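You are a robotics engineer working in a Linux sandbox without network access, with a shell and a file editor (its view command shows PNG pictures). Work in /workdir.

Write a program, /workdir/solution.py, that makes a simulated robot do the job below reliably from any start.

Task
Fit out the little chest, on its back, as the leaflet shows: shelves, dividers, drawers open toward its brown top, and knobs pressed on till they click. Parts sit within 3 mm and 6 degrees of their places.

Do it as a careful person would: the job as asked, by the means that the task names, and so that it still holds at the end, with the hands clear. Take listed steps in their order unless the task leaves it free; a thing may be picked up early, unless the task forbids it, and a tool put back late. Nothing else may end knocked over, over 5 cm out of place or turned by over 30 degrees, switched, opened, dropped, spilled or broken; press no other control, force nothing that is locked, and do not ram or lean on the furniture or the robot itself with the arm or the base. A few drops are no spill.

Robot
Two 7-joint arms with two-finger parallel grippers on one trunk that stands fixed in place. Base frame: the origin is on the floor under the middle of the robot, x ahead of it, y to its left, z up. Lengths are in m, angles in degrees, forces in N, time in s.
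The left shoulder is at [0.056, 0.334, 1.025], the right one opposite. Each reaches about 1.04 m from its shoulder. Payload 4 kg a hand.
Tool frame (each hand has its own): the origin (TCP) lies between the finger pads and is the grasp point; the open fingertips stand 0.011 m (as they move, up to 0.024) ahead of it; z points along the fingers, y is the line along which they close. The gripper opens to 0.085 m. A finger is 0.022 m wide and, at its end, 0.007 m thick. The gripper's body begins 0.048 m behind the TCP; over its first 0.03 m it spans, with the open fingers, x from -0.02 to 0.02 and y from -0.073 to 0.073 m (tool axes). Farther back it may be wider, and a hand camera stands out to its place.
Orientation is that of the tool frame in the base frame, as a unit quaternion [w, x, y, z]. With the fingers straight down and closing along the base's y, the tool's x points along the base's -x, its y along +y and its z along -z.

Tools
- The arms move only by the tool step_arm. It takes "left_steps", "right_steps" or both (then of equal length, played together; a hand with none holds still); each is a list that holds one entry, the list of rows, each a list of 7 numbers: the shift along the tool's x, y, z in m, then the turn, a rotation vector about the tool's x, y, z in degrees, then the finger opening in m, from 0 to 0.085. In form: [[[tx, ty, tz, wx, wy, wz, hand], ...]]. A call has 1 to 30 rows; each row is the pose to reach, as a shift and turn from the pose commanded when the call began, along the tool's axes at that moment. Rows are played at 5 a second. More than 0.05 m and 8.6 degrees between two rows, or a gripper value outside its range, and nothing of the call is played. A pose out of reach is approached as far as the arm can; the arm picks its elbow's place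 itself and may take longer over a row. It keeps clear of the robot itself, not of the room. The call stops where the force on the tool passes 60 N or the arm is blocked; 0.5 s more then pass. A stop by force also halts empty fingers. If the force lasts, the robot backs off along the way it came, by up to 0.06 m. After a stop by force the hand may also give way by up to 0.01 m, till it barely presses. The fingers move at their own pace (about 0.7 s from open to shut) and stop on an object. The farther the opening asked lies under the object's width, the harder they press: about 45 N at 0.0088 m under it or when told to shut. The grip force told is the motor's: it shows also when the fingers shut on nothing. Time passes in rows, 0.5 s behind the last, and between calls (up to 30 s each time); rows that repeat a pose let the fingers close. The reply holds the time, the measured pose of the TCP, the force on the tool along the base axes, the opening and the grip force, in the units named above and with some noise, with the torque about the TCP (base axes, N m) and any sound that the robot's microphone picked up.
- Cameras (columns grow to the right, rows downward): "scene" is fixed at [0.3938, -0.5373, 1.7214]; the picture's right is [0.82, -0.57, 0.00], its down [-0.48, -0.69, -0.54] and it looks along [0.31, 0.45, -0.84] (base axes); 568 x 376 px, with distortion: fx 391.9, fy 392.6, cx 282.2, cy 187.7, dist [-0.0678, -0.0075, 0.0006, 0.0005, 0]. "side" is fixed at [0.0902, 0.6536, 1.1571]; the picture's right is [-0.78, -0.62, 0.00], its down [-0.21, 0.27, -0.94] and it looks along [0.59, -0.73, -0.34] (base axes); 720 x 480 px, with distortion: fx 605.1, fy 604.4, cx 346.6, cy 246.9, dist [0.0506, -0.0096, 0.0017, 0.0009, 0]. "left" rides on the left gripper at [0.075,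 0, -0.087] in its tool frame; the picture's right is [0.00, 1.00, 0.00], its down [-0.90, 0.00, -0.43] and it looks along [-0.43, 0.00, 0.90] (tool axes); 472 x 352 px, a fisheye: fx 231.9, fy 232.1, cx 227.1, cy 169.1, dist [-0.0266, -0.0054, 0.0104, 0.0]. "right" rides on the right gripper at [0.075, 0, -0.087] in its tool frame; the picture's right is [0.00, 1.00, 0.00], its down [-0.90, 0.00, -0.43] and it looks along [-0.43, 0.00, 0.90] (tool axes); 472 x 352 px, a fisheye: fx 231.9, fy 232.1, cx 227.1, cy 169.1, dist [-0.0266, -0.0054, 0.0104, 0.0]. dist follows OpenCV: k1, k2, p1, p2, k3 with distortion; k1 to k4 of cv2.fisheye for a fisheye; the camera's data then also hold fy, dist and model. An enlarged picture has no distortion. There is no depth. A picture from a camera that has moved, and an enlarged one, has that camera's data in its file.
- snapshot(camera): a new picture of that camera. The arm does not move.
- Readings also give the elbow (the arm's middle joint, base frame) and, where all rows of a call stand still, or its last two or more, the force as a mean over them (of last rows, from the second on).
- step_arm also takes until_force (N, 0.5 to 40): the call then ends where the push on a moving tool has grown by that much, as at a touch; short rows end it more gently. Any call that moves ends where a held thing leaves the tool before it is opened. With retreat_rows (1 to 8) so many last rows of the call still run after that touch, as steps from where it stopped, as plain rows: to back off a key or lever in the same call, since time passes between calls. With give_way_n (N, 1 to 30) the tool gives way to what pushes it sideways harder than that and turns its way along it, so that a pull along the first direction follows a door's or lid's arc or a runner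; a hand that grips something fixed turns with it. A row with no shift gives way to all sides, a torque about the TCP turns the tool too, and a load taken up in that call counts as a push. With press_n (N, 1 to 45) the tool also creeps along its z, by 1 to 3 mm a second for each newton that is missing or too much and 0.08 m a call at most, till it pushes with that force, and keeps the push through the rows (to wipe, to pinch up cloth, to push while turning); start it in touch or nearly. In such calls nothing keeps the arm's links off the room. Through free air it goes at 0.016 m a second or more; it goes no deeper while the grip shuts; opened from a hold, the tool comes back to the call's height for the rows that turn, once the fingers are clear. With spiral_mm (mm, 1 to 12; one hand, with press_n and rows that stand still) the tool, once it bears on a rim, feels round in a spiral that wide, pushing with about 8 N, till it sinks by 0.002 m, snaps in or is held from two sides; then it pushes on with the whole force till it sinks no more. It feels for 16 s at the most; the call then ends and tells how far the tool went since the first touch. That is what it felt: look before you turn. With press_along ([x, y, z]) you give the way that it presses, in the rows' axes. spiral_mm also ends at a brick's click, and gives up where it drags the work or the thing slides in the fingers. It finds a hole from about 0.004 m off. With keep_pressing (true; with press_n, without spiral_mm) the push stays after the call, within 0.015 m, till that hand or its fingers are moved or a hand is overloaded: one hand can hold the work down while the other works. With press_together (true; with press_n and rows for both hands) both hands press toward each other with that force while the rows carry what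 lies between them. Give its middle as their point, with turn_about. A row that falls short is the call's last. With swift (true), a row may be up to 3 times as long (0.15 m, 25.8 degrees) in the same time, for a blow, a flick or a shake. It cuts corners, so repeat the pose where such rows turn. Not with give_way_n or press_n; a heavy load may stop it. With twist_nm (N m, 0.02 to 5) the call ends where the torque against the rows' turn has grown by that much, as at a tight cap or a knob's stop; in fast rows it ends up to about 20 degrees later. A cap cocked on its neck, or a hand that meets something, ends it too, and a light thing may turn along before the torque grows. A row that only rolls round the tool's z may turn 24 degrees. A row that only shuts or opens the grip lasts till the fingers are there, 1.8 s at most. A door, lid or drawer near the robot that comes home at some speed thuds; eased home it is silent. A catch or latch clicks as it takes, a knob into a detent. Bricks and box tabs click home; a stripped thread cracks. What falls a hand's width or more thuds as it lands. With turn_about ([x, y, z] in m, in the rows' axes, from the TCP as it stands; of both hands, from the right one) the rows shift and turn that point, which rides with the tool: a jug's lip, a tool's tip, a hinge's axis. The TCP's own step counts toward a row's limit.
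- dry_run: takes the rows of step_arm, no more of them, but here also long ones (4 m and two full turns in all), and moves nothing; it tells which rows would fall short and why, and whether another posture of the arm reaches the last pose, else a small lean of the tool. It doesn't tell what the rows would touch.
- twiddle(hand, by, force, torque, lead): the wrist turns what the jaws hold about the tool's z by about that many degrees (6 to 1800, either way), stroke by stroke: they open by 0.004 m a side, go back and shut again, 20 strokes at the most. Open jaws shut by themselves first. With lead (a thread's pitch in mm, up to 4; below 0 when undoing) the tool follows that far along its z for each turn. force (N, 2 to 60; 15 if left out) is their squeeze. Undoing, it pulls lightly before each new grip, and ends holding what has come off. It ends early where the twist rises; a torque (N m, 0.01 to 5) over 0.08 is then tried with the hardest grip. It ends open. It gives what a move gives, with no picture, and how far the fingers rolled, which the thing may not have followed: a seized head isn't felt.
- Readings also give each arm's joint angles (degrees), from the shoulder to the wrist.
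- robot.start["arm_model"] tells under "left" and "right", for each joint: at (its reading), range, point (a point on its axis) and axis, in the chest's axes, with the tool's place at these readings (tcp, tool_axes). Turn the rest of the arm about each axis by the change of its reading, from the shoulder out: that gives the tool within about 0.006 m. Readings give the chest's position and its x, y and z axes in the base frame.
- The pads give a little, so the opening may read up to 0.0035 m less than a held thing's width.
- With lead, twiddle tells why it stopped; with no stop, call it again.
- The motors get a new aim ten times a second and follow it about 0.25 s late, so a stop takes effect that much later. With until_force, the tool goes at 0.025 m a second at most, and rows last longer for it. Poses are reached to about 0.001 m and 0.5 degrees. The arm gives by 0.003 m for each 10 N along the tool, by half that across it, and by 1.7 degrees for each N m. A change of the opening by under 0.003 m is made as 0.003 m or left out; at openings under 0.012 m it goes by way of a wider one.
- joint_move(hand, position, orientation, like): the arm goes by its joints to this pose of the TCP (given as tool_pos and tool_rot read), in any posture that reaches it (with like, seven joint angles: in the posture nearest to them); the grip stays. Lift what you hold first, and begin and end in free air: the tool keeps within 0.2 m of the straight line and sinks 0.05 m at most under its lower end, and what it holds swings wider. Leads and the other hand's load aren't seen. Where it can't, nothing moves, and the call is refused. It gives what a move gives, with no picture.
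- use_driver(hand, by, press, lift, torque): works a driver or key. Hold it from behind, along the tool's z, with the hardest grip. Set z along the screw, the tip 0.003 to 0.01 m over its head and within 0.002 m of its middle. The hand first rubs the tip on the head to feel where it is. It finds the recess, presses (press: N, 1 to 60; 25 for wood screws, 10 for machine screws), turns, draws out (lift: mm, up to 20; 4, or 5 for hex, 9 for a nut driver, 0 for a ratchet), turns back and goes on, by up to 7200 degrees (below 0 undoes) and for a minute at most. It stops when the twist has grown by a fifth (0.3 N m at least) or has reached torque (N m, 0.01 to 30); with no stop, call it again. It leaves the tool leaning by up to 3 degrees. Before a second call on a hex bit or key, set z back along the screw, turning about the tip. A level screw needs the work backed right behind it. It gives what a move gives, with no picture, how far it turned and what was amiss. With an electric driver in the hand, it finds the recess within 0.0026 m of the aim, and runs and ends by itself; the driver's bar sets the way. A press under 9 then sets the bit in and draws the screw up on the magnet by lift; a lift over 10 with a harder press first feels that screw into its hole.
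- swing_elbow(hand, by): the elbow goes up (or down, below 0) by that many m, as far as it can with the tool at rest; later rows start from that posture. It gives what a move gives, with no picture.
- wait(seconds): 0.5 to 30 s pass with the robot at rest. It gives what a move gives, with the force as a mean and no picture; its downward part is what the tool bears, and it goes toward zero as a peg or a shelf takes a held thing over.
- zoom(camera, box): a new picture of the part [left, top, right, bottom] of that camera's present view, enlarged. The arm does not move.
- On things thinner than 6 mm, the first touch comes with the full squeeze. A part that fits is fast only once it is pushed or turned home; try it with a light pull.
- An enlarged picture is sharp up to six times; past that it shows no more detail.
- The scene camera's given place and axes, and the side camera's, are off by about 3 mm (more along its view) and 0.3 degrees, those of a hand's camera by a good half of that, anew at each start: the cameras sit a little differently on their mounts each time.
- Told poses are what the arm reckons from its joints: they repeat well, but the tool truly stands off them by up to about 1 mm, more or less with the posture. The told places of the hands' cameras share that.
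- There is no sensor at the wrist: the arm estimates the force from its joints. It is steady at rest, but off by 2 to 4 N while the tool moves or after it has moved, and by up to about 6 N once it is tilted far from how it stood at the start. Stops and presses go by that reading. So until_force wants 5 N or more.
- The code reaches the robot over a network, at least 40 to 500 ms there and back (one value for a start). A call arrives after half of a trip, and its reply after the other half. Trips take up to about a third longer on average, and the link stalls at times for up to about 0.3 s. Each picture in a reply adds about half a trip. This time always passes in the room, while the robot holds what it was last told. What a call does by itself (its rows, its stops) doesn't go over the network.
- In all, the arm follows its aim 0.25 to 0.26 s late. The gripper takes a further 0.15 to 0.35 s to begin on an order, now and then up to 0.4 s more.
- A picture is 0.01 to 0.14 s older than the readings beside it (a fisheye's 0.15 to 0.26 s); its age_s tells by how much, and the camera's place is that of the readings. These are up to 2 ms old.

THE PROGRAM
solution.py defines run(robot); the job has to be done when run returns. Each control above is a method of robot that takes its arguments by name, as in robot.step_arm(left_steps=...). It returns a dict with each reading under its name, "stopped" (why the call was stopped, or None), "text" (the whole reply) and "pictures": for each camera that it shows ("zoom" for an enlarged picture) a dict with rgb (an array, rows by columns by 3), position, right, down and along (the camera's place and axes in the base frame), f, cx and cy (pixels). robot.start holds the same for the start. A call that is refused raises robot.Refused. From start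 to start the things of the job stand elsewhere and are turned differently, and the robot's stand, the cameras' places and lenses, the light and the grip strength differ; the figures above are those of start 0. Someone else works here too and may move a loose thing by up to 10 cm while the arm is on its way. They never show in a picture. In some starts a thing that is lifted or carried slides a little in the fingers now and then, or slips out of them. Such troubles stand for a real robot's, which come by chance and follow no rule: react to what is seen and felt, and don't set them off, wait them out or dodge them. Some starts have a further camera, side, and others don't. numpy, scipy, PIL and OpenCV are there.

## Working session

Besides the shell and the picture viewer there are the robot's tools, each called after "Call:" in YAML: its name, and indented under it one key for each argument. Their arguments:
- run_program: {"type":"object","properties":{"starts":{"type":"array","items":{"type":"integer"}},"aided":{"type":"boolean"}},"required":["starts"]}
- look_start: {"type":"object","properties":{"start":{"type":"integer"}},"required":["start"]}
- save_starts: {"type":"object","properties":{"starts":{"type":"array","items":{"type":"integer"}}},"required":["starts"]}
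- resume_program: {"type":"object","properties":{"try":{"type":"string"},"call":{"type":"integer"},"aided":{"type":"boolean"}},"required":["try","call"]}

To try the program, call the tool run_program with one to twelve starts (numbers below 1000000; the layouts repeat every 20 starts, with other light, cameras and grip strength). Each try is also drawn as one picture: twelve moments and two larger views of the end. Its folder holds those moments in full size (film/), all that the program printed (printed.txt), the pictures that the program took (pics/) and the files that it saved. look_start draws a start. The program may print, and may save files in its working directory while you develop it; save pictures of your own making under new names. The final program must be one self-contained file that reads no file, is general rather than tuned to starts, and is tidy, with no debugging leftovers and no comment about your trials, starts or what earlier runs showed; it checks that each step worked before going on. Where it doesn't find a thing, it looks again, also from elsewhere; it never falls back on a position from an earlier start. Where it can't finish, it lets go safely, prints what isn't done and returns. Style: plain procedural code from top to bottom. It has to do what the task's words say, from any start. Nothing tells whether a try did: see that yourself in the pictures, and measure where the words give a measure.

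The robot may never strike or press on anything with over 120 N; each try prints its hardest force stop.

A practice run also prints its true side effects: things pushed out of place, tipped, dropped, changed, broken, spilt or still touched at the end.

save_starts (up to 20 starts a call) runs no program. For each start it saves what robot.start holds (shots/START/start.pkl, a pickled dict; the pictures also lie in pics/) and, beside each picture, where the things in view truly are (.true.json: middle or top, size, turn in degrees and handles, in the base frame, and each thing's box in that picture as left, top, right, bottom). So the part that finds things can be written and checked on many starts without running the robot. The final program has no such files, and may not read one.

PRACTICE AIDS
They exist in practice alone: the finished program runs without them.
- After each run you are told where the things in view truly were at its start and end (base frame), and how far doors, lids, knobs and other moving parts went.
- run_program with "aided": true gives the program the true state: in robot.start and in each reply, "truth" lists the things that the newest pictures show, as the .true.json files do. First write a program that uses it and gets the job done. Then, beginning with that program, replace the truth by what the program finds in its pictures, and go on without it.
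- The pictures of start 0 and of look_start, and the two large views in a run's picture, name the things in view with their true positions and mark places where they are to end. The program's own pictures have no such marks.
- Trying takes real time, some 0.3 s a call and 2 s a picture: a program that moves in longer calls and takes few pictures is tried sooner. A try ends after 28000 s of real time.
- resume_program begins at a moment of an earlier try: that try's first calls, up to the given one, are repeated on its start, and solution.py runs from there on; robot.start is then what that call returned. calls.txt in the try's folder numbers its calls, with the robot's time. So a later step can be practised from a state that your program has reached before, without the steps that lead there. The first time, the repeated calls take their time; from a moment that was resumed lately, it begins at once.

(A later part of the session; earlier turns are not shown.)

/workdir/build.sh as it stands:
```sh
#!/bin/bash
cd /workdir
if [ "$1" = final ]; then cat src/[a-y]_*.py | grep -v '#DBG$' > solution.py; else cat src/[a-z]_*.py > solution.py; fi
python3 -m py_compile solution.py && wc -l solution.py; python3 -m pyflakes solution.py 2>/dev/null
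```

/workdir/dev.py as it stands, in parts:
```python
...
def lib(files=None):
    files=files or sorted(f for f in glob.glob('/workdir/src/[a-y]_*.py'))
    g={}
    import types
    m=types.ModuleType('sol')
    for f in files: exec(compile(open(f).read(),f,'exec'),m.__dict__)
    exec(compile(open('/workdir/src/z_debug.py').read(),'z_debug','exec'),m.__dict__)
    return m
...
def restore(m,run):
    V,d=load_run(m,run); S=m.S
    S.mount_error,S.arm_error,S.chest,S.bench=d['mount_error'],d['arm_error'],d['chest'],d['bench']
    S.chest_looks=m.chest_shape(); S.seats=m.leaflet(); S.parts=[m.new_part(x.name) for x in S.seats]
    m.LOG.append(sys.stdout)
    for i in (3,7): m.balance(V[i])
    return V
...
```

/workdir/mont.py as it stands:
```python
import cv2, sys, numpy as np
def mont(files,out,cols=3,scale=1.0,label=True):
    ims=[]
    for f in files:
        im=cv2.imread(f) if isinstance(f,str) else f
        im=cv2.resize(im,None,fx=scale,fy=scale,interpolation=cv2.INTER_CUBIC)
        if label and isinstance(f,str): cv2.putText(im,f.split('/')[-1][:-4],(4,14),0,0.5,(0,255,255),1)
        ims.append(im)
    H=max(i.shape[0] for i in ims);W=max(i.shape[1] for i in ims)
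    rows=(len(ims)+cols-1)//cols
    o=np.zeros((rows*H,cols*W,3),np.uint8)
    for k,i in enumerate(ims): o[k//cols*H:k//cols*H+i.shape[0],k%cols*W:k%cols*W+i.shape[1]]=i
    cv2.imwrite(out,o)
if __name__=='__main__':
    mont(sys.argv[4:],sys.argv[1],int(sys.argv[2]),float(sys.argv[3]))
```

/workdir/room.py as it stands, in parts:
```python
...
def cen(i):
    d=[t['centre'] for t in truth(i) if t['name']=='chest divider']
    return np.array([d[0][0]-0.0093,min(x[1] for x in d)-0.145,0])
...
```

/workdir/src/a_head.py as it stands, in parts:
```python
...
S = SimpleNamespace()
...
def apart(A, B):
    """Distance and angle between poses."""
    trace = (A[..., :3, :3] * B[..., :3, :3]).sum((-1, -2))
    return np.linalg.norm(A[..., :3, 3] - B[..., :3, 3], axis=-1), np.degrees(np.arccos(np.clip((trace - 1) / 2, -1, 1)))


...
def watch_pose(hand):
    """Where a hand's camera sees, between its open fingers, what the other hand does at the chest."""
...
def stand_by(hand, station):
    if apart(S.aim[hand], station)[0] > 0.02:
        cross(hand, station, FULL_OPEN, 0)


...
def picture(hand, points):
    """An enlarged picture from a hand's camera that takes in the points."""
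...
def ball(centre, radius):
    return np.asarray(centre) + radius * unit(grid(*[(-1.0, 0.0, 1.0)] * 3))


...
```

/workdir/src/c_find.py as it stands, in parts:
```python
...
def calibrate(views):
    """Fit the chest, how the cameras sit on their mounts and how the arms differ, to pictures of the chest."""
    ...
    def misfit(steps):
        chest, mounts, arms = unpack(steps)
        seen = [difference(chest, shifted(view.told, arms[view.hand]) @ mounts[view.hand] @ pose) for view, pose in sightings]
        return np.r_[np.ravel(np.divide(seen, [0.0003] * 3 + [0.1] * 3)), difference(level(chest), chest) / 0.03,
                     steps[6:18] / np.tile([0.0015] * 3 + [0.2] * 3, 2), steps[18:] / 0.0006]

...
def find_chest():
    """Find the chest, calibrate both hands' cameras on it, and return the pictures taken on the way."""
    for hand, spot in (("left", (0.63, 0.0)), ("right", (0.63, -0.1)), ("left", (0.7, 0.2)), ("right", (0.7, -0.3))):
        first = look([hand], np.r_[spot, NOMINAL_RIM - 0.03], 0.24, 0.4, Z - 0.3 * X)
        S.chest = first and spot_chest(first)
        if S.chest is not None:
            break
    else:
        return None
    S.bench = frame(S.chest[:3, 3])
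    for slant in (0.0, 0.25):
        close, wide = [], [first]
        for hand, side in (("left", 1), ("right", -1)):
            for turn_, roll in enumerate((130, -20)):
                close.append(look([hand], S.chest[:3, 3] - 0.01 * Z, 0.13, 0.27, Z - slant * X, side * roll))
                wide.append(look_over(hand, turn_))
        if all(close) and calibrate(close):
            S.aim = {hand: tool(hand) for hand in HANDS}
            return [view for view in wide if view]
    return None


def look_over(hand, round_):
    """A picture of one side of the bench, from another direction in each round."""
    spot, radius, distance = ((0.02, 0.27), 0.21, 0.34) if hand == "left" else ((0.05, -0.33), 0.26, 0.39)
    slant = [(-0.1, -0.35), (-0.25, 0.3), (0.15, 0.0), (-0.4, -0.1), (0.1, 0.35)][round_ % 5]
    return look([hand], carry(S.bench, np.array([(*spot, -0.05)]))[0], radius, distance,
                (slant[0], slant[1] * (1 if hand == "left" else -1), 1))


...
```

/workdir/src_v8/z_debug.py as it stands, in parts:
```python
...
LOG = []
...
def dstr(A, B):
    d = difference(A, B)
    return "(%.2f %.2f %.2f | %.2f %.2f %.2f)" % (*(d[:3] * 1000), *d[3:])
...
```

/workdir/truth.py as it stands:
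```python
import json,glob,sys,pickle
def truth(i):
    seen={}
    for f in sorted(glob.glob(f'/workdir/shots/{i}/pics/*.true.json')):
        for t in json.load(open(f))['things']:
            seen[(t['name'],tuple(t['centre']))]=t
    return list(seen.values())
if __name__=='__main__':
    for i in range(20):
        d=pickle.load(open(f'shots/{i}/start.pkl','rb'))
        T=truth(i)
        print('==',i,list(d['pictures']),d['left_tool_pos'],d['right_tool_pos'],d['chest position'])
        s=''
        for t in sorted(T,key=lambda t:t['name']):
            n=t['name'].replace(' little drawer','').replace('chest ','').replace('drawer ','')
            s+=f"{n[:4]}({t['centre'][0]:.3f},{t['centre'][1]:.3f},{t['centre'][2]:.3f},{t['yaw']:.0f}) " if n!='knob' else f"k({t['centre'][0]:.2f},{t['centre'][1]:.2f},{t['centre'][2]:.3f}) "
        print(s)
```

Call:
run_program:
  starts: [23]

```text
start 23: the program ran to its end; ended at 1048 s after 622 calls; force stops 0; side effects: none; picture: runs/010_start23/film.png
truly, at the start (base frame, m): chest shelf middle [0.665, 0.195, 0.794], turned -90.0 degrees; chest shelf middle [0.715, 0.195, 0.794], turned -90.0 degrees; chest divider middle [0.59, 0.185, 0.797], turned -90.0 degrees; chest divider middle [0.59, 0.14, 0.797], turned -90.0 degrees; chest divider middle [0.59, 0.095, 0.797], turned -90.0 degrees; red little drawer middle [0.463, -0.432, 0.803], turned 100.0 degrees; yellow little drawer middle [0.441, 0.179, 0.803], turned -84.0 degrees; blue little drawer middle [0.615, -0.22, 0.803], turned 0.0 degrees; green little drawer middle [0.646, -0.465, 0.803], turned 12.0 degrees; pink little drawer middle [0.52, -0.235, 0.803], turned -90.0 degrees; purple little drawer middle [0.72,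 -0.306, 0.803], turned -116.0 degrees; drawer knob middle [0.553, -0.329, 0.778], turned -15.0 degrees; drawer knob middle [0.466, -0.331, 0.778], turned -113.0 degrees; drawer knob middle [0.463, 0.105, 0.778], turned 3.0 degrees; drawer knob middle [0.629, 0.248, 0.778], turned 64.0 degrees; drawer knob middle [0.622, 0.291, 0.778], turned -13.0 degrees
truly, at the end (base frame, m): chest shelf middle [0.555, -0.05, 0.806], turned -90.0 degrees; chest shelf middle [0.604, -0.05, 0.806], turned -90.0 degrees; chest divider middle [0.629, -0.078, 0.803], turned -90.0 degrees; chest divider middle [0.629, -0.022, 0.803], turned -90.0 degrees; chest divider middle [0.58, -0.049, 0.803], turned -90.0 degrees; red little drawer middle [0.629, 0.006, 0.815], turned -90.0 degrees; yellow little drawer middle [0.629, -0.05, 0.815], turned -90.0 degrees; blue little drawer middle [0.629, -0.106, 0.815], turned -91.0 degrees; green little drawer middle [0.58, -0.007, 0.815], turned -90.0 degrees; pink little drawer middle [0.58, -0.091, 0.815], turned -90.0 degrees; purple little drawer middle [0.531, -0.05, 0.815], turned -90.0 degrees; drawer knob middle [0.58, -0.007, 0.851], turned 20.0 degrees; drawer knob middle [0.531, -0.05, 0.851], turned -87.0 degrees; drawer knob middle [0.629, 0.006, 0.851], turned 2.0 degrees; drawer knob middle [0.629, -0.05, 0.851], turned 35.0 degrees; drawer knob middle [0.629, -0.106, 0.851], turned -58.0 degrees
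solution.py:1655: UserWarning: Gimbal lock detected. Setting third angle to zero since it is not possible to uniquely determine all angles.
  log_job(part, job)  #DBG
The chest is fitted out.
```

```bash
cd /workdir && W=600 python3 lg.py 010_start23; grep -E "\] chest" runs/010_start23/log.txt | grep arm; grep -E "take " runs/010_start23/log.txt | cut -c1-120 | head -30; sed -n 1,40p runs/010_start23/log.txt | cut -c1-200
```

```text
== 010_start23 done 17 t 1048.4 cpu 111.8
    i div@88:lw6t1,0 hold@101 0.75 (1.01 -0.63 -2.89 | -0.03 0.42 0.11) . in .
    lean9.2/1.0 i yel@220:lw42t8,8 . in
    i i i blu@259:rw42t0,0 take0.07 i i i blu@273:False i i blu@279:rw42t0,0 <288:'stopped in row 2 (right hand): the held thing left the tool; the comm> LOST blue [ 678.9 -248.9  795.3] [0. 0. 0.]@288 i-None@295 i i blu@301:rw42t0,0>> take0.43 i blu@309:rw42t0,0>> i blu@329:rw42t65,25 take0.33 i blu@337:rw42t65,25 take0.51 REFUSED it found no way there; nothing moved@346 chestr0.24 hold@351 0.43 (3.90 -0.98 -2.79 | 0.08 -22.93 -0.03) . chestr0.08 hold@359 0.57 (7.66 1.27 1.67 | 0.48 -12.61 -0.32) . chestr0.52 in chestr0.00 best@368:0.57
    i gre@375:rw42t0,0 hold@388 0.78 (0.39 -0.87 -6.27 | -0.10 -0.42 -0.05) . in
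    lean3.9/1.0 i pin@415:rw42t8,8 . in
    i kno@467:rw18t8,8 ..... <486:'heard: snap', "stopped in row 10 (right hand): the force on the tool >
    i kno@519:lw18t0,0 ......... snap
    i kno@596:lw18t8,8 .. snap
[ 31   81.2 c  1.9] chest [579.2 -49.2 836. ] [ 0.  0. -0.] arm [-0.36  0.09 -0.41] ['(-1.17 2.86 2.42 | -0.10 0.04 -0.03)', '(2.61 1.96 -0.79 | -0.03 0.29 0.14)']
[ 38  130.4 c 48.6] take shelf backing 0.86 moved (-0.24 -2.39 2.40 | 0.36 0.52 -0.29) flat True
[ 66  167.7 c 50.3] take shelf backing 0.84 moved (0.43 -2.06 1.34 | 0.42 0.21 0.12) flat True
[ 92  202.5 c 52.4] take divider backing 0.89 moved (-2.10 -1.47 2.46 | -0.59 0.30 -0.07) flat True
[120  240.3 c 54.7] take divider backing 0.81 moved (0.24 -1.61 3.15 | -0.31 -0.03 -0.02) flat True
[148  277.3 c 56.5] take divider backing 0.77 moved (0.01 1.58 2.78 | 0.39 -0.01 0.02) flat True
[179  319.7 c 58.9] take red backing 0.82 moved (-1.33 3.30 0.67 | 0.28 0.08 0.07) flat True
[224  391.4 c 62.0] take yellow backing 0.83 moved (0.12 -2.41 0.54 | 0.95 -0.20 -0.14) flat True
[263  458.3 c 66.2] take blue backing 0.07 moved (-1.38 0.57 0.46 | -0.42 -0.06 0.17) flat True
[283  500.6 c 70.9] take blue backing 0.88 moved (1.24 -3.60 0.59 | -0.37 -0.02 0.07) flat True
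[305  533.0 c 76.0] take blue backing 0.43 moved (0.76 -0.14 -1.42 | -0.07 0.16 0.06) flat True
[313  548.4 c 79.9] take blue backing 0.85 moved (0.80 3.18 -1.52 | 0.13 -0.04 0.14) flat True
[333  582.9 c 81.0] take blue backing 0.33 moved (-2.04 -1.95 -8.39 | -3.77 0.11 0.04) flat True
[341  598.9 c 82.1] take blue backing 0.51 moved (0.81 3.14 5.02 | 2.64 -0.12 0.11) flat True
[379  659.8 c 86.0] take green backing 0.84 moved (1.21 -3.43 1.08 | -0.40 -0.07 0.09) flat True
[419  731.2 c 89.5] take pink backing 0.83 moved (-0.34 -2.61 0.19 | -0.11 0.21 -0.17) flat True
[445  775.0 c 92.5] take purple backing 0.85 moved (-0.15 2.95 -0.09 | 0.39 0.31 0.21) flat True
[471  810.0 c 96.0] take knob backing 0.63 moved (0.53 1.70 -0.12 | 0.01 -0.01 3.52) flat True
[498  850.7 c 99.4] take knob backing 0.66 moved (1.62 1.77 0.08 | 0.03 -0.01 5.45) flat True
[523  892.1 c103.0] take knob backing 0.62 moved (-0.86 2.80 0.11 | 0.02 0.00 1.96) flat True
[554  942.7 c106.0] take knob backing 0.65 moved (1.46 -1.52 -0.08 | -0.03 -0.01 -2.28) flat True
[577  978.8 c109.0] take knob backing 0.67 moved (1.45 -2.17 -0.34 | -0.04 -0.01 -1.31) flat True
[600 1012.7 c111.2] take knob backing 0.69 moved (2.49 -1.24 -0.24 | -0.04 -0.02 2.14) flat True
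[  1   13.4 c  0.1]    . r n0 [ 0.33 -0.4   0.97] err [ 0.3 -0.1 -0.4] 0.1 F [1.1, 2.2, 0.1] M [-0.39, 0.34, 0.01] w85.3 q [1, 120, 0, 58, -105] ey-0.34  {'joint': 1} 
[  2   14.3 c  0.1]    . r n1 [ 0.33 -0.4   0.97] err [ 0.3 -0.1 -0.3] 0.1 F [1.0, 2.2, 0.1] M [-0.38, 0.34, 0.03] w85.3 q [1, 120, 0, 58, -105] ey-0.34   
[  3   17.8 c  0.1]    . l n0 [0.572 0.052 1.094] err [ 0.   0.4 -0.5] 0.1 F [-1.2, 2.3, 0.4] M [-0.23, -0.16, -0.19] w85.3 q [-1, 63, -4, 74, 109] ey0.25  {'joint': 1} 
[  4   18.9 c  0.1]    . l n2 [0.572 0.052 1.095] err [-0.3  0.2 -0.3] 0.2 F [-1.1, 1.9, 0.2] M [-0.19, -0.13, -0.18] w85.3 q [-1, 63, -4, 74, 109] ey0.26   
[  5   18.9 c  0.1]    . view 0 left f250
[  6   32.6 c  0.8]    . l n0 [ 0.574 -0.073  1.004] err [-0.1  0.1 -0.4] 0.2 F [-0.5, -0.3, 2.0] M [0.13, -0.09, -0.21] w85.3 q [3, 28, -2, 97, -127] ey0.12  {'joint': 1} 
[  7   33.7 c  0.8]    . l n2 [ 0.574 -0.073  1.004] err [-0.1  0.1 -0.3] 0.2 F [-0.6, -0.3, 2.0] M [0.13, -0.08, -0.22] w85.3 q [3, 28, -2, 97, -127] ey0.12   
[  8   33.7 c  0.8]    . view 1 left f355
[  9   36.2 c  0.8]    . l n0 [0.56  0.094 0.996] err [ 0.1  0.4 -0.3] 0.3 F [-0.1, 1.0, 0.9] M [0.01, -0.01, -0.18] w85.3 q [2, 57, 25, 91, -116] ey0.14  {'joint': 1} 
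[ 10   37.3 c  0.8]    . l n2 [0.56  0.093 0.995] err [ 0.3  0.2 -0.4] 0.2 F [-0.2, 0.9, 1.1] M [0.01, -0.04, -0.18] w85.3 q [2, 57, 25, 91, -116] ey0.14   
[ 11   37.3 c  0.8]    . view 2 left f229
[ 12   44.8 c  0.9]    . l n0 [ 0.539 -0.014  0.998] err [ 0.2 -0.1  0.4] 0.2 F [0.2, -1.1, 0.1] M [0.25, 0.13, -0.05] w85.3 q [-1, 70, -1, 66, 10] ey0.20  {'joint': 1} 
[ 13   45.9 c  0.9]    . l n2 [ 0.538 -0.014  0.998] err [-0.2  0.   0.2] 0.2 F [-0.1, -0.8, -0.1] M [0.24, 0.08, -0.04] w85.3 q [-1, 70, -1, 66, 10] ey0.20   
[ 14   45.9 c  0.9]    . view 3 left f328
[ 15   49.0 c  0.9]    . l n0 [0.491 0.253 1.007] err [0.2 0.3 0.3] 0.1 F [0.4, 1.1, 0.4] M [0.05, 0.1, -0.14] w85.3 q [4, 114, -11, 36, -15] ey0.33  {'joint': 1} 
[ 16   50.1 c  0.9]    . l n2 [0.491 0.253 1.007] err [ 0.4 -0.1  0.1] 0.1 F [0.3, 1.2, 0.3] M [0.05, 0.1, -0.14] w85.3 q [4, 114, -11, 36, -15] ey0.33   
[ 17   50.1 c  0.9]    . view 4 left f242
[ 18   55.8 c  1.0]    . l n0 [0.33 0.4  0.97] err [-0.2 -0.3  0.3] 0.3 F [1.8, 0.1, -1.0] M [0.16, 0.32, -0.2] w85.3 q [10, 120, 0, 58, -104] ey0.34  {'joint': 1} 
[ 19   56.6 c  1.0]    . l n1 [0.33 0.4  0.97] err [-0.2 -0.3  0.3] 0.3 F [1.6, 0.1, -0.5] M [0.13, 0.28, -0.18] w85.3 q [10, 120, 0, 58, -105] ey0.34   
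[ 20   61.2 c  1.0]    . r n0 [0.576 0.002 0.998] err [ 0.4 -0.1 -0. ] 0.5 F [-0.1, 0.0, 0.2] M [-0.11, 0.13, -0.02] w85.3 q [1, 34, 7, 99, -125] ey-0.13  {'joint': 1} 
[ 21   62.3 c  1.0]    . r n2 [0.576 0.001 0.998] err [ 0.4 -0.3  0.4] 0.3 F [-0.2, -0.1, 0.2] M [-0.08, 0.12, 0.0] w85.3 q [1, 34, 7, 99, -125] ey-0.14   
[ 22   62.3 c  1.0]    . view 5 right f351
[ 23   65.1 c  1.0]    . r n0 [ 0.587 -0.24   1.044] err [-0.5 -0.3  0.6] 0.3 F [0.8, 1.8, -0.6] M [-0.26, 0.15, -0.16] w85.3 q [3, 67, 27, 85, -104] ey-0.23  {'joint': 1} 
[ 24   66.2 c  1.0]    . r n2 [ 0.587 -0.239  1.043] err [-0.4  0.2  0.1] 0.3 F [0.8, 1.8, -0.7] M [-0.26, 0.13, -0.18] w85.3 q [3, 67, 27, 85, -104] ey-0.23   
[ 25   66.2 c  1.0]    . view 6 right f199
[ 26   73.7 c  1.1]    . r n0 [ 0.536 -0.089  0.998] err [-0.1 -0.4  0.2] 0.3 F [0.0, 0.6, 1.0] M [-0.24, 0.06, -0.22] w85.3 q [0, 82, -3, 62, 21] ey-0.26  {'joint': 1} 
[ 27   74.8 c  1.1]    . r n2 [ 0.536 -0.089  0.998] err [-0.2 -0.3  0.3] 0.3 F [0.0, 0.6, 0.9] M [-0.23, 0.06, -0.21] w85.3 q [0, 82, -3, 62, 21] ey-0.26   
[ 28   74.8 c  1.1]    . view 7 right f328
[ 29   80.1 c  1.1]    . r n0 [ 0.552 -0.402  1.072] err [-0.  -0.1  0.3] 0.1 F [-0.4, 2.1, 1.1] M [-0.47, -0.11, -0.24] w85.3 q [1, 84, -8, 66, -59] ey-0.36  {'joint': 1} 
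[ 30   81.2 c  1.1]    . r n2 [ 0.552 -0.402  1.072] err [0.1 0.1 0.1] 0.1 F [-0.5, 2.1, 1.2] M [-0.49, -0.12, -0.23] w85.3 q [1, 84, -8, 66, -59] ey-0.36   
[ 31   81.2 c  1.1]    . view 8 right f208
[ 31   81.2 c  1.9] chest [579.2 -49.2 836. ] [ 0.  0. -0.] arm [-0.36  0.09 -0.41] ['(-1.17 2.86 2.42 | -0.10 0.04 -0.03)', '(2.61 1.96 -0.79 | -0.03 0.29 0.14)']
[ 31   81.2 c 47.3] stock shelf [714.8 196.1 795.7] [-0.2  0.6 89.6]
[ 31   81.2 c 47.3] stock shelf [664.3 196.  795.4] [ 0.5  0.8 89.7]
[ 31   81.2 c 47.3] stock divider [588.3 141.4 799.6] [ 0.4  0.7 -0.8]
[ 31   81.2 c 47.3] stock divider [588.2  95.6 799.5] [-0.6  1.1 -0.3]
[ 31   81.2 c 47.3] stock divider [588.5 186.5 797.7] [ 2.   0.4 -0.6]
[ 31   81.2 c 47.3] stock red [ 460.8 -431.3  800.8] [-0.6  0.2 99.8]
[ 31   81.2 c 47.3] stock yellow [438.9 179.7 800.8] [  0.7   1.7 -83.8]
[ 31   81.2 c 47.3] stock blue [ 613.2 -219.   803.5] [-0.1  0.4  0.4]
```

```bash
cd /workdir && sed -i 's/; python3 -m pyflakes.*$//' build.sh && cat > t3.py <<'E'
from dev import *
import os,re
m=lib(); S=m.S
for run in sorted(glob.glob('runs/00[78]_*'))+['runs/010_start23']:
    run=run.split('/')[1]
    V=restore(m,run); m.LOG[:]=[open(os.devnull,'w')]
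    old=S.chest.copy(); ex=[]
    for h in m.HANDS:
        c=[v for v in V[9:] if v.hand==h and m.apart(v.tools[h],m.watch_pose(h))[0]<.02]
        ex+=c[:1]
    if not ex: continue
    s=int(run.split('start')[1]); true=cen(s%20)+[0,0,.8305]
    S.mount_error={h:np.eye(4) for h in m.HANDS}; S.arm_error={h:np.zeros(3) for h in m.HANDS}
    ok=m.calibrate([V[i] for i in (1,3,5,7)]+ex)
    print(run,len(ex),ok,np.round((old[:3,3]-true)*1000,1),np.round((S.chest[:3,3]-true)*1000,1),np.round(S.arm_error['left']*1000,1),[m.dstr(np.eye(4),S.mount_error[h]) for h in m.HANDS])
E
python3 t3.py
```

```text
007_start0 2 True [-0.2 -1.   0.2] [ 0.  -1.1  1.7] [ 0.6  0.2 -0.4] ['(-0.69 0.51 -2.71 | -0.00 -0.24 0.14)', '(0.03 -0.19 -0.72 | 0.12 0.04 0.06)']
007_start13 2 True [-0.6 -1.1  0.4] [-0.4 -1.1  0.6] [ 0.6 -1.  -1.1] ['(0.13 2.93 2.84 | -0.08 -0.20 0.05)', '(-0.60 0.10 -1.93 | -0.06 -0.08 0.17)']
007_start16 2 True [-0.5 -0.4 -1.4] [-0.6 -0.4 -0.1] [ 0.9  0.4 -0.4] ['(0.33 -0.64 -0.59 | -0.03 0.00 -0.16)', '(0.39 0.24 -1.84 | -0.25 0.07 0.28)']
007_start6 2 True [-0.7  0.1 -0.3] [-0.7 -0.1  1.5] [-0.7 -0.1 -1. ] ['(0.37 0.58 -2.26 | -0.12 0.05 0.09)', '(-0.30 0.76 -1.46 | 0.02 0.00 0.07)']
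008_start21 2 True [-0.8  0.1 -1.8] [-0.9 -0.   0.5] [ 0.5  1.1 -0.4] ['(-1.64 1.09 -3.39 | -0.17 -0.11 0.18)', '(0.30 1.04 -0.80 | 0.09 0.04 -0.14)']
008_start22 2 True [-1.3 -0.7  0.9] [-1.4 -0.7  1.6] [-0.8 -0.6 -0.1] ['(0.72 -0.46 -0.61 | -0.14 0.11 0.20)', '(0.87 1.29 -0.37 | 0.12 0.01 -0.00)']
008_start23 2 True [-1.5  0.8  5.5] [-1.5  0.6  1.8] [-0.5  0.1 -1. ] ['(-1.09 1.64 4.86 | -0.18 0.05 -0.04)', '(2.76 1.45 3.76 | 0.10 0.27 0.09)']
008_start26 2 True [-0.5 -2.2 -1.9] [-0.4 -2.   0.1] [ 0.3 -0.6  0.4] ['(0.96 0.67 -2.07 | 0.03 -0.17 0.16)', '(0.68 0.92 -1.40 | -0.03 -0.15 0.22)']
008_start27 2 True [-1.9 -0.3  0.7] [-1.9 -0.3  0.9] [-0.7 -0.3 -0. ] ['(-0.43 0.17 -1.63 | 0.08 -0.02 0.13)', '(-0.06 -0.49 0.91 | -0.06 -0.02 0.12)']
008_start28 2 True [-0.6 -0.   1.4] [-0.6 -0.1  1.1] [ 0.8  0.2 -0.6] ['(2.30 0.47 -0.00 | -0.09 0.07 0.01)', '(-0.45 1.76 0.79 | 0.02 -0.10 -0.09)']
008_start29 2 True [-0.7 -0.9  1.3] [-0.8 -0.8  1.3] [ 0.4 -0.7  0. ] ['(0.76 0.04 0.25 | 0.07 -0.03 0.21)', '(-0.71 1.32 0.05 | -0.30 -0.17 0.32)']
008_start32 2 True [-0.3 -0.3  0.1] [-0.4 -0.4  0.9] [ 0.7  0.3 -0.1] ['(0.50 -0.74 -2.08 | 0.07 0.11 0.04)', '(0.55 2.22 0.84 | -0.06 0.04 -0.06)']
008_start33 2 True [-0.9 -0.7  0.6] [-0.9 -0.7  0.6] [-0.8 -0.2 -0.5] ['(0.03 0.86 0.13 | 0.05 -0.12 0.14)', '(0.31 -0.22 -0.53 | -0.10 -0.10 0.16)']
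008_start36 2 True [ 0.3 -0.9  0.3] [ 0.1 -1.   0.8] [ 0.1 -0.8  0. ] ['(0.15 1.43 -2.47 | -0.25 0.11 -0.13)', '(1.22 0.50 1.80 | 0.18 -0.02 0.16)']
010_start23 2 True [-1.5  0.8  5.5] [-1.6  0.5  1.8] [-0.5  0.1 -0.9] ['(-1.26 1.51 5.08 | -0.21 0.08 -0.05)', '(2.85 1.47 3.72 | 0.12 0.27 0.10)']
```

```bash
cd /workdir && python3 - <<'E'
p='/workdir/src/c_find.py'; s=open(p).read()
s=s.replace('''                wide.append(look_over(hand, turn_))
''','''                wide.append(look_over(hand, turn_))
            stand_by(hand, watch_pose(hand))
            close.append(picture(hand, ball(S.chest[:3, 3], 0.13)))
''')
s=s.replace("np.tile([0.0015] * 3 + [0.2] * 3, 2)","np.tile([0.0015, 0.0015, 0.003] + [0.2] * 3, 2)")
open(p,'w').write(s)
E
awk -F'[][]' '$2+0>=253 && $2+0<=368' runs/010_start23/log.txt | grep -v "   \. [lr] n" | cut -c1-190; grep -E "^\[(28[4-9]|34[2-9]) " runs/010_start23/log.txt | cut -c1-330
```

```text
[253  441.1 c 63.2]    . view 70 right f688
[253  441.1 c 63.9] inspect blue [ 610.7 -217.8  801.7] [ -0.9  -0.8 -89.6] [(0.32, 0.29), (0.53, 0.6), (0.49, 0.61), (0.25, 0.21), (0.33, 0.25), (0.27, 0.07)]
[256  446.3 c 64.0]    . view 71 right f706
[256  446.3 c 65.0] inspect blue [ 616.9 -220.3  804.5] [   0.1    0.2 -179.9] [(0.83, 1.3), (0.57, 0.96), (0.85, 1.14), (0.48, 0.47), (0.66, 0.63), (0.57, 0.41)]
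[259  451.8 c 65.1]    . view 72 right f675
[259  451.8 c 66.0] inspect blue [ 613.5 -215.9  804.1] [ 0.4  0.1 -0. ] [(0.88, 1.07), (0.88, 0.94), (0.82, 1.08), (0.45, 0.18), (0.46, 0.29), (0.31, 0.43)]
[259  451.8 c 66.2] JOB blue right cost 1.0 w42 tilt 0,0 seat [ 628.1 -105.2  816.6] [ -0.   0. -90.]
[263  458.3 c 66.2]    . view 73 right f707
[263  458.3 c 66.2] take blue backing 0.07 moved (-1.38 0.57 0.46 | -0.42 -0.06 0.17) flat True
[267  464.0 c 66.3]    . view 74 right f677
[267  464.0 c 66.9] inspect blue [ 675.2 -250.4  798.9] [ 0.8 -4.  91.3] [(0.33, 0.49), (0.32, 0.25), (0.55, 0.25), (0.62, 0.63), (0.23, 0.24), (0.29, 0.05)]
[270  474.2 c 67.1]    . view 75 right f687
[270  474.2 c 67.9] inspect blue [ 674.  -248.6  804.8] [0.1 0.3 0.5] [(0.89, 0.94), (0.89, 0.93), (0.42, 0.71), (0.65, 0.35), (0.7, 0.33), (0.45, 0.26)]
[273  479.6 c 68.0]    . view 76 right f683
[273  479.6 c 68.8] inspect blue [ 683.  -242.   789.6] [ 1.7  4.6 91. ] [(0.59, 0.58), (0.33, 0.53), (0.28, 0.39), (0.11, 0.28), (0.09, -0.02), (0.41, 0.26)]
[273  479.6 c 68.8] JOB blue False
[276  484.9 c 68.9]    . view 77 right f687
[276  484.9 c 69.7] inspect blue [ 673.9 -248.2  805.1] [0.  0.2 0.5] [(0.87, 1.3), (0.87, 1.3), (0.87, 1.12), (0.71, 0.67), (0.71, 0.52), (0.42, 0.42)]
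[279  491.6 c 69.9]    . view 78 right f682
[279  491.6 c 70.8] inspect blue [ 677.4 -245.3  804.5] [ 0.4 -0.   0.5] [(0.56, 0.96), (0.88, 1.06), (0.83, 0.92), (0.37, 0.52), (0.35, 0.54), (0.36, 0.51)]
[279  491.6 c 70.9] JOB blue right cost 1.0 w42 tilt 0,0 seat [ 628.1 -105.2  816.6] [ -0.   0. -90.]
[283  500.6 c 70.9]    . view 79 right f700
[283  500.6 c 70.9] take blue backing 0.88 moved (1.24 -3.60 0.59 | -0.37 -0.02 0.07) flat True
[288  508.2 c 71.0] LOST blue [ 678.9 -248.9  795.3] [0. 0. 0.]
[292  513.5 c 71.2]    . view 80 right f460
[292  513.5 c 71.3]    chest right backing 0.90 (0.17 -0.20 0.02 | -0.01 0.00 0.00)
[292  513.5 c 71.4]    best divider [0.54 0.78 0.78 0.86 0.86 0.85 0.52 0.48 0.52]
[292  513.5 c 71.4] lean 0.0 found 1.0
[295  517.4 c 71.5]    . view 81 right f687
[295  517.4 c 71.5] inspect blue None []
[298  520.6 c 71.7]    . view 82 right f302
[298  520.6 c 72.1] inspect blue [ 604.6 -233.4  800.5] [ 101.1  -89.8 -107. ] [(0.51, 0.73), (0.73, 0.89), (0.74, 0.78), (0.59, 0.61), (0.59, 0.77), (0.51, 0.72)]
[301  523.9 c 72.2]    . view 83 right f686
[301  523.9 c 72.8] inspect blue [ 604.8 -232.7  798.2] [ 152.3  -89.9 -158. ] [(0.84, 1.06), (0.57, 0.89), (0.71, 0.86), (0.62, 0.88), (0.52, 0.9), (0.59, 0.86)]
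[301  523.9 c 75.9] JOB blue right cost 13.8 w42 tilt 0,0 STAGE [ 509.2 -429.2  798.8] [ 30. -90.   0.]
[305  533.0 c 75.9]    . view 84 right f659
[305  533.0 c 76.0] take blue backing 0.43 moved (0.76 -0.14 -1.42 | -0.07 0.16 0.06) flat True
[309  538.8 c 76.1]    . view 85 right f677
[309  538.8 c 76.7] inspect blue [ 604.  -239.9  798.4] [ 47.6 -89.8 -53.5] [(0.71, 1.02), (0.59, 0.93), (0.86, 0.93), (0.67, 0.89), (0.58, 0.92), (0.69, 0.97)]
[309  538.8 c 79.9] JOB blue right cost 13.8 w42 tilt 0,0 STAGE [ 509.2 -429.2  798.8] [ 30. -90.   0.]
[313  548.4 c 79.9]    . view 86 right f660
[313  548.4 c 79.9] take blue backing 0.85 moved (0.80 3.18 -1.52 | 0.13 -0.04 0.14) flat True
[321  560.6 c 80.0]    . view 87 right f566
[321  560.6 c 80.0]    hold blue backing 0.84 (-0.85 0.99 0.33 | 0.25 0.25 -0.11)
[329  572.0 c 80.2]    . view 88 right f678
[329  572.0 c 80.8] inspect blue [ 507.1 -425.9  798.8] [ 168.6  -89.8 -138.7] [(0.82, 1.03), (0.47, 0.94), (0.82, 0.86), (0.52, 0.83), (0.54, 0.89), (0.75, 1.02)]
[329  572.0 c 80.9] JOB blue right cost 5.8 w42 tilt 65,25 seat [ 628.1 -105.2  816.6] [ -0.   0. -90.]
[333  582.9 c 81.0]    . view 89 right f609
[333  582.9 c 81.0] take blue backing 0.33 moved (-2.04 -1.95 -8.39 | -3.77 0.11 0.04) flat True
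[337  590.3 c 81.2]    . view 90 right f706
[337  590.3 c 81.9] inspect blue [ 509.8 -431.8  798.5] [ 37.2 -89.8  -7.3] [(0.58, 0.9), (0.73, 0.91), (0.66, 0.87), (0.85, 0.87), (0.85, 0.87), (0.59, 0.9)]
[337  590.3 c 82.0] JOB blue right cost 5.7 w42 tilt 65,25 seat [ 628.1 -105.2  816.6] [ -0.   0. -90.]
[341  598.9 c 82.1]    . view 91 right f609
[341  598.9 c 82.1] take blue backing 0.51 moved (0.81 3.14 5.02 | 2.64 -0.12 0.11) flat True
[346  606.4 c 82.3] REFUSED it found no way there; nothing moved
[350  618.6 c 82.3]    . view 92 right f659
[350  618.6 c 82.3]    chest right backing 0.24 (-0.45 0.00 -0.02 | 0.00 0.00 -0.00)
[351  618.6 c 82.3]    . view 93 left f957
[351  618.6 c 82.4]    chest left backing 0.94 (-1.23 1.87 -1.91 | 0.02 0.00 -0.22)
[351  618.6 c 82.8]    hold blue backing 0.43 (3.90 -0.98 -2.79 | 0.08 -22.93 -0.03)
[352  622.1 c 82.8]    peck [0. 0. 0.] reached [-0.24 -0.15 -0.88 -0.07  0.02  0.24]
[358  629.5 c 82.8]    . view 94 right f630
[358  629.5 c 82.9]    chest right backing 0.08 (-0.00 0.04 -0.00 | 0.00 0.00 0.00)
[359  629.5 c 82.9]    . view 95 left f954
[359  629.5 c 83.0]    chest left backing 0.94 (-1.29 2.07 -1.71 | 0.02 0.01 -0.23)
[359  629.5 c 83.3]    hold blue backing 0.57 (7.66 1.27 1.67 | 0.48 -12.61 -0.32)
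[360  633.1 c 83.3]    peck [0. 0. 0.] reached [ 0.06  0.14 -0.48 -0.15 -0.02 -0.09]
[362  634.3 c 83.3]    . view 96 right f548
[362  634.3 c 83.4]    chest right backing 0.52 (-0.00 -1.29 -0.13 | 0.00 0.00 -0.02)
[363  634.3 c 83.4]    . view 97 left f971
[363  634.3 c 83.5]    chest left backing 0.94 (-1.28 2.18 -1.63 | 0.02 -0.00 -0.22)
[363  634.3 c 83.5]    hold blue backing 0.63 (1.15 0.58 0.86 | -0.03 -1.17 0.03)
[363  634.3 c 83.5]    inside (0.30 0.75 38.71 | -0.18 -1.19 -0.04)
[367  640.3 c 83.5]    . view 98 right f462
[367  640.3 c 83.6]    chest right backing 0.00 (0.00 0.00 0.00 | 0.00 0.00 0.00)
[368  640.3 c 83.6]    . view 99 left f966
[368  640.3 c 83.7]    chest left backing 0.95 (-1.32 2.21 -1.64 | 0.03 -0.01 -0.22)
[368  640.3 c 83.9]    best blue [0.57 0.4  0.37 0.38 0.23]
[368  640.3 c 83.9]    seated? blue (1.21 -0.22 -0.11 | -0.30 -0.06 0.19)
[368  640.3 c 83.9] DONE blue
[284  501.7 c 70.9]    . r n1 [ 0.679 -0.249  0.86 ] err [ 0.5 -0.1 -0.5] 0.4 F [0.5, 1.6, 0.1] M [-0.51, 0.08, -0.1] w55.9 q [0, 59, 0, 68, -6] ey-0.29   
[285  503.4 c 70.9]    . r n5 [ 0.679 -0.249  0.843] err [-0.  -0.2 -0. ] 0.4 F [1.1, 0.8, 1.4] M [-0.24, 0.03, 0.01] w55.9 q [0, 60, 0, 66, -6] ey-0.29  {'until_force': 10} 
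[286  505.4 c 70.9]    . r n1 [ 0.678 -0.249  0.843] err [-0.4  0.4  0.4] 0.4 F [0.2, -0.5, 0.8] M [-0.01, 0.1, -0.09] w41.6 q [0, 61, 0, 66, -6] ey-0.29 T  
[287  506.9 c 71.0]    . r n4 [ 0.679 -0.249  0.859] err [-0.   0.3  0.3] 0.4 F [0.6, 0.5, -0.9] M [-0.16, 0.19, -0.36] w41.6 q [0, 60, 0, 68, -6] ey-0.29   
[288  508.2 c 71.0]    . r n2 [ 0.679 -0.249  0.934] err [0.1 0.1 0.7] 0.3 F [-1.2, 0.9, 0.4] M [-0.28, -0.13, -0.1] w0.0 q [0, 52, 0, 78, -6] ey-0.29   ['stopped in row 2 (right hand): the held thing left the tool; the commanded pose is now the measured one']
[288  508.2 c 71.0] LOST blue [ 678.9 -248.9  795.3] [0. 0. 0.]
[289  510.3 c 71.2]    . r n1 [ 0.679 -0.249  0.935] err [0.1 0.1 0.2] 0.0 F [-0.9, 0.8, 0.3] M [-0.29, -0.09, -0.09] w85.3 q [0, 52, 0, 78, -6] ey-0.29   
[342  600.1 c 82.1]    . r n1 [ 0.473 -0.451  0.824] err [-0.2  0.3  0.5] 0.3 F [0.9, 1.8, 3.3] M [-0.61, 0.37, -0.23] w55.1 q [0, 129, -92, 65, 4] ey-0.62   
[343  601.8 c 82.1]    . r n5 [ 0.473 -0.451  0.805] err [ 0.  -0.  -0.3] 0.3 F [1.0, 2.7, 4.4] M [-0.63, 0.45, -0.11] w55.1 q [0, 128, -93, 65, 6] ey-0.63  {'until_force': 10} 
[344  603.7 c 82.1]    . r n1 [ 0.473 -0.451  0.805] err [ 0. -0. -0.] 0.2 F [1.0, 2.6, 4.3] M [-0.62, 0.45, -0.11] w42.4 q [0, 128, -93, 65, 6] ey-0.63 T  
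[345  605.2 c 82.1]    . r n4 [ 0.473 -0.451  0.821] err [-0.2 -0.1 -0.3] 0.3 F [-0.2, 3.1, 1.1] M [-0.51, 0.13, -0.5] w42.4 q [0, 128, -92, 65, 4] ey-0.62   
[346  606.4 c 82.3]    . r n2 [ 0.473 -0.451  0.882] err [-0.2  0.   0.4] 0.0 F [1.0, 3.5, -0.7] M [-0.4, 0.01, -0.51] w42.1 q [1, 130, -87, 65, -6] ey-0.58   
[346  606.4 c 82.3] REFUSED it found no way there; nothing moved
[347  613.3 c 82.3]    . r n30 [ 0.567 -0.251  0.884] err [ 1.  -1.3  2.4] 0.3 F [1.7, -3.0, 3.9] M [-0.33, 0.03, 0.01] w42.1 q [-12, 92, -42, 59, 50] ey-0.46   
[348  617.6 c 82.3]    . r n18 [ 0.626 -0.11   0.922] err [-1.8  1.3 -1. ] 0.3 F [1.2, -0.4, 0.3] M [-0.29, 0.17, 0.14] w41.6 q [-20, 71, -11, 60, 82] ey-0.34   
[349  618.6 c 82.3]    . r n2 [ 0.629 -0.111  0.923] err [ 0.6  0.1 -0.1] 0.4 F [1.6, -0.1, 0.3] M [-0.43, 0.15, 0.01] w41.6 q [-20, 70, -11, 61, 83] ey-0.35   
```

```bash
cd /workdir && python3 dev.py 010_start23 70 74 76 91 92 93 94 95 98
```

```text
(no output)
```

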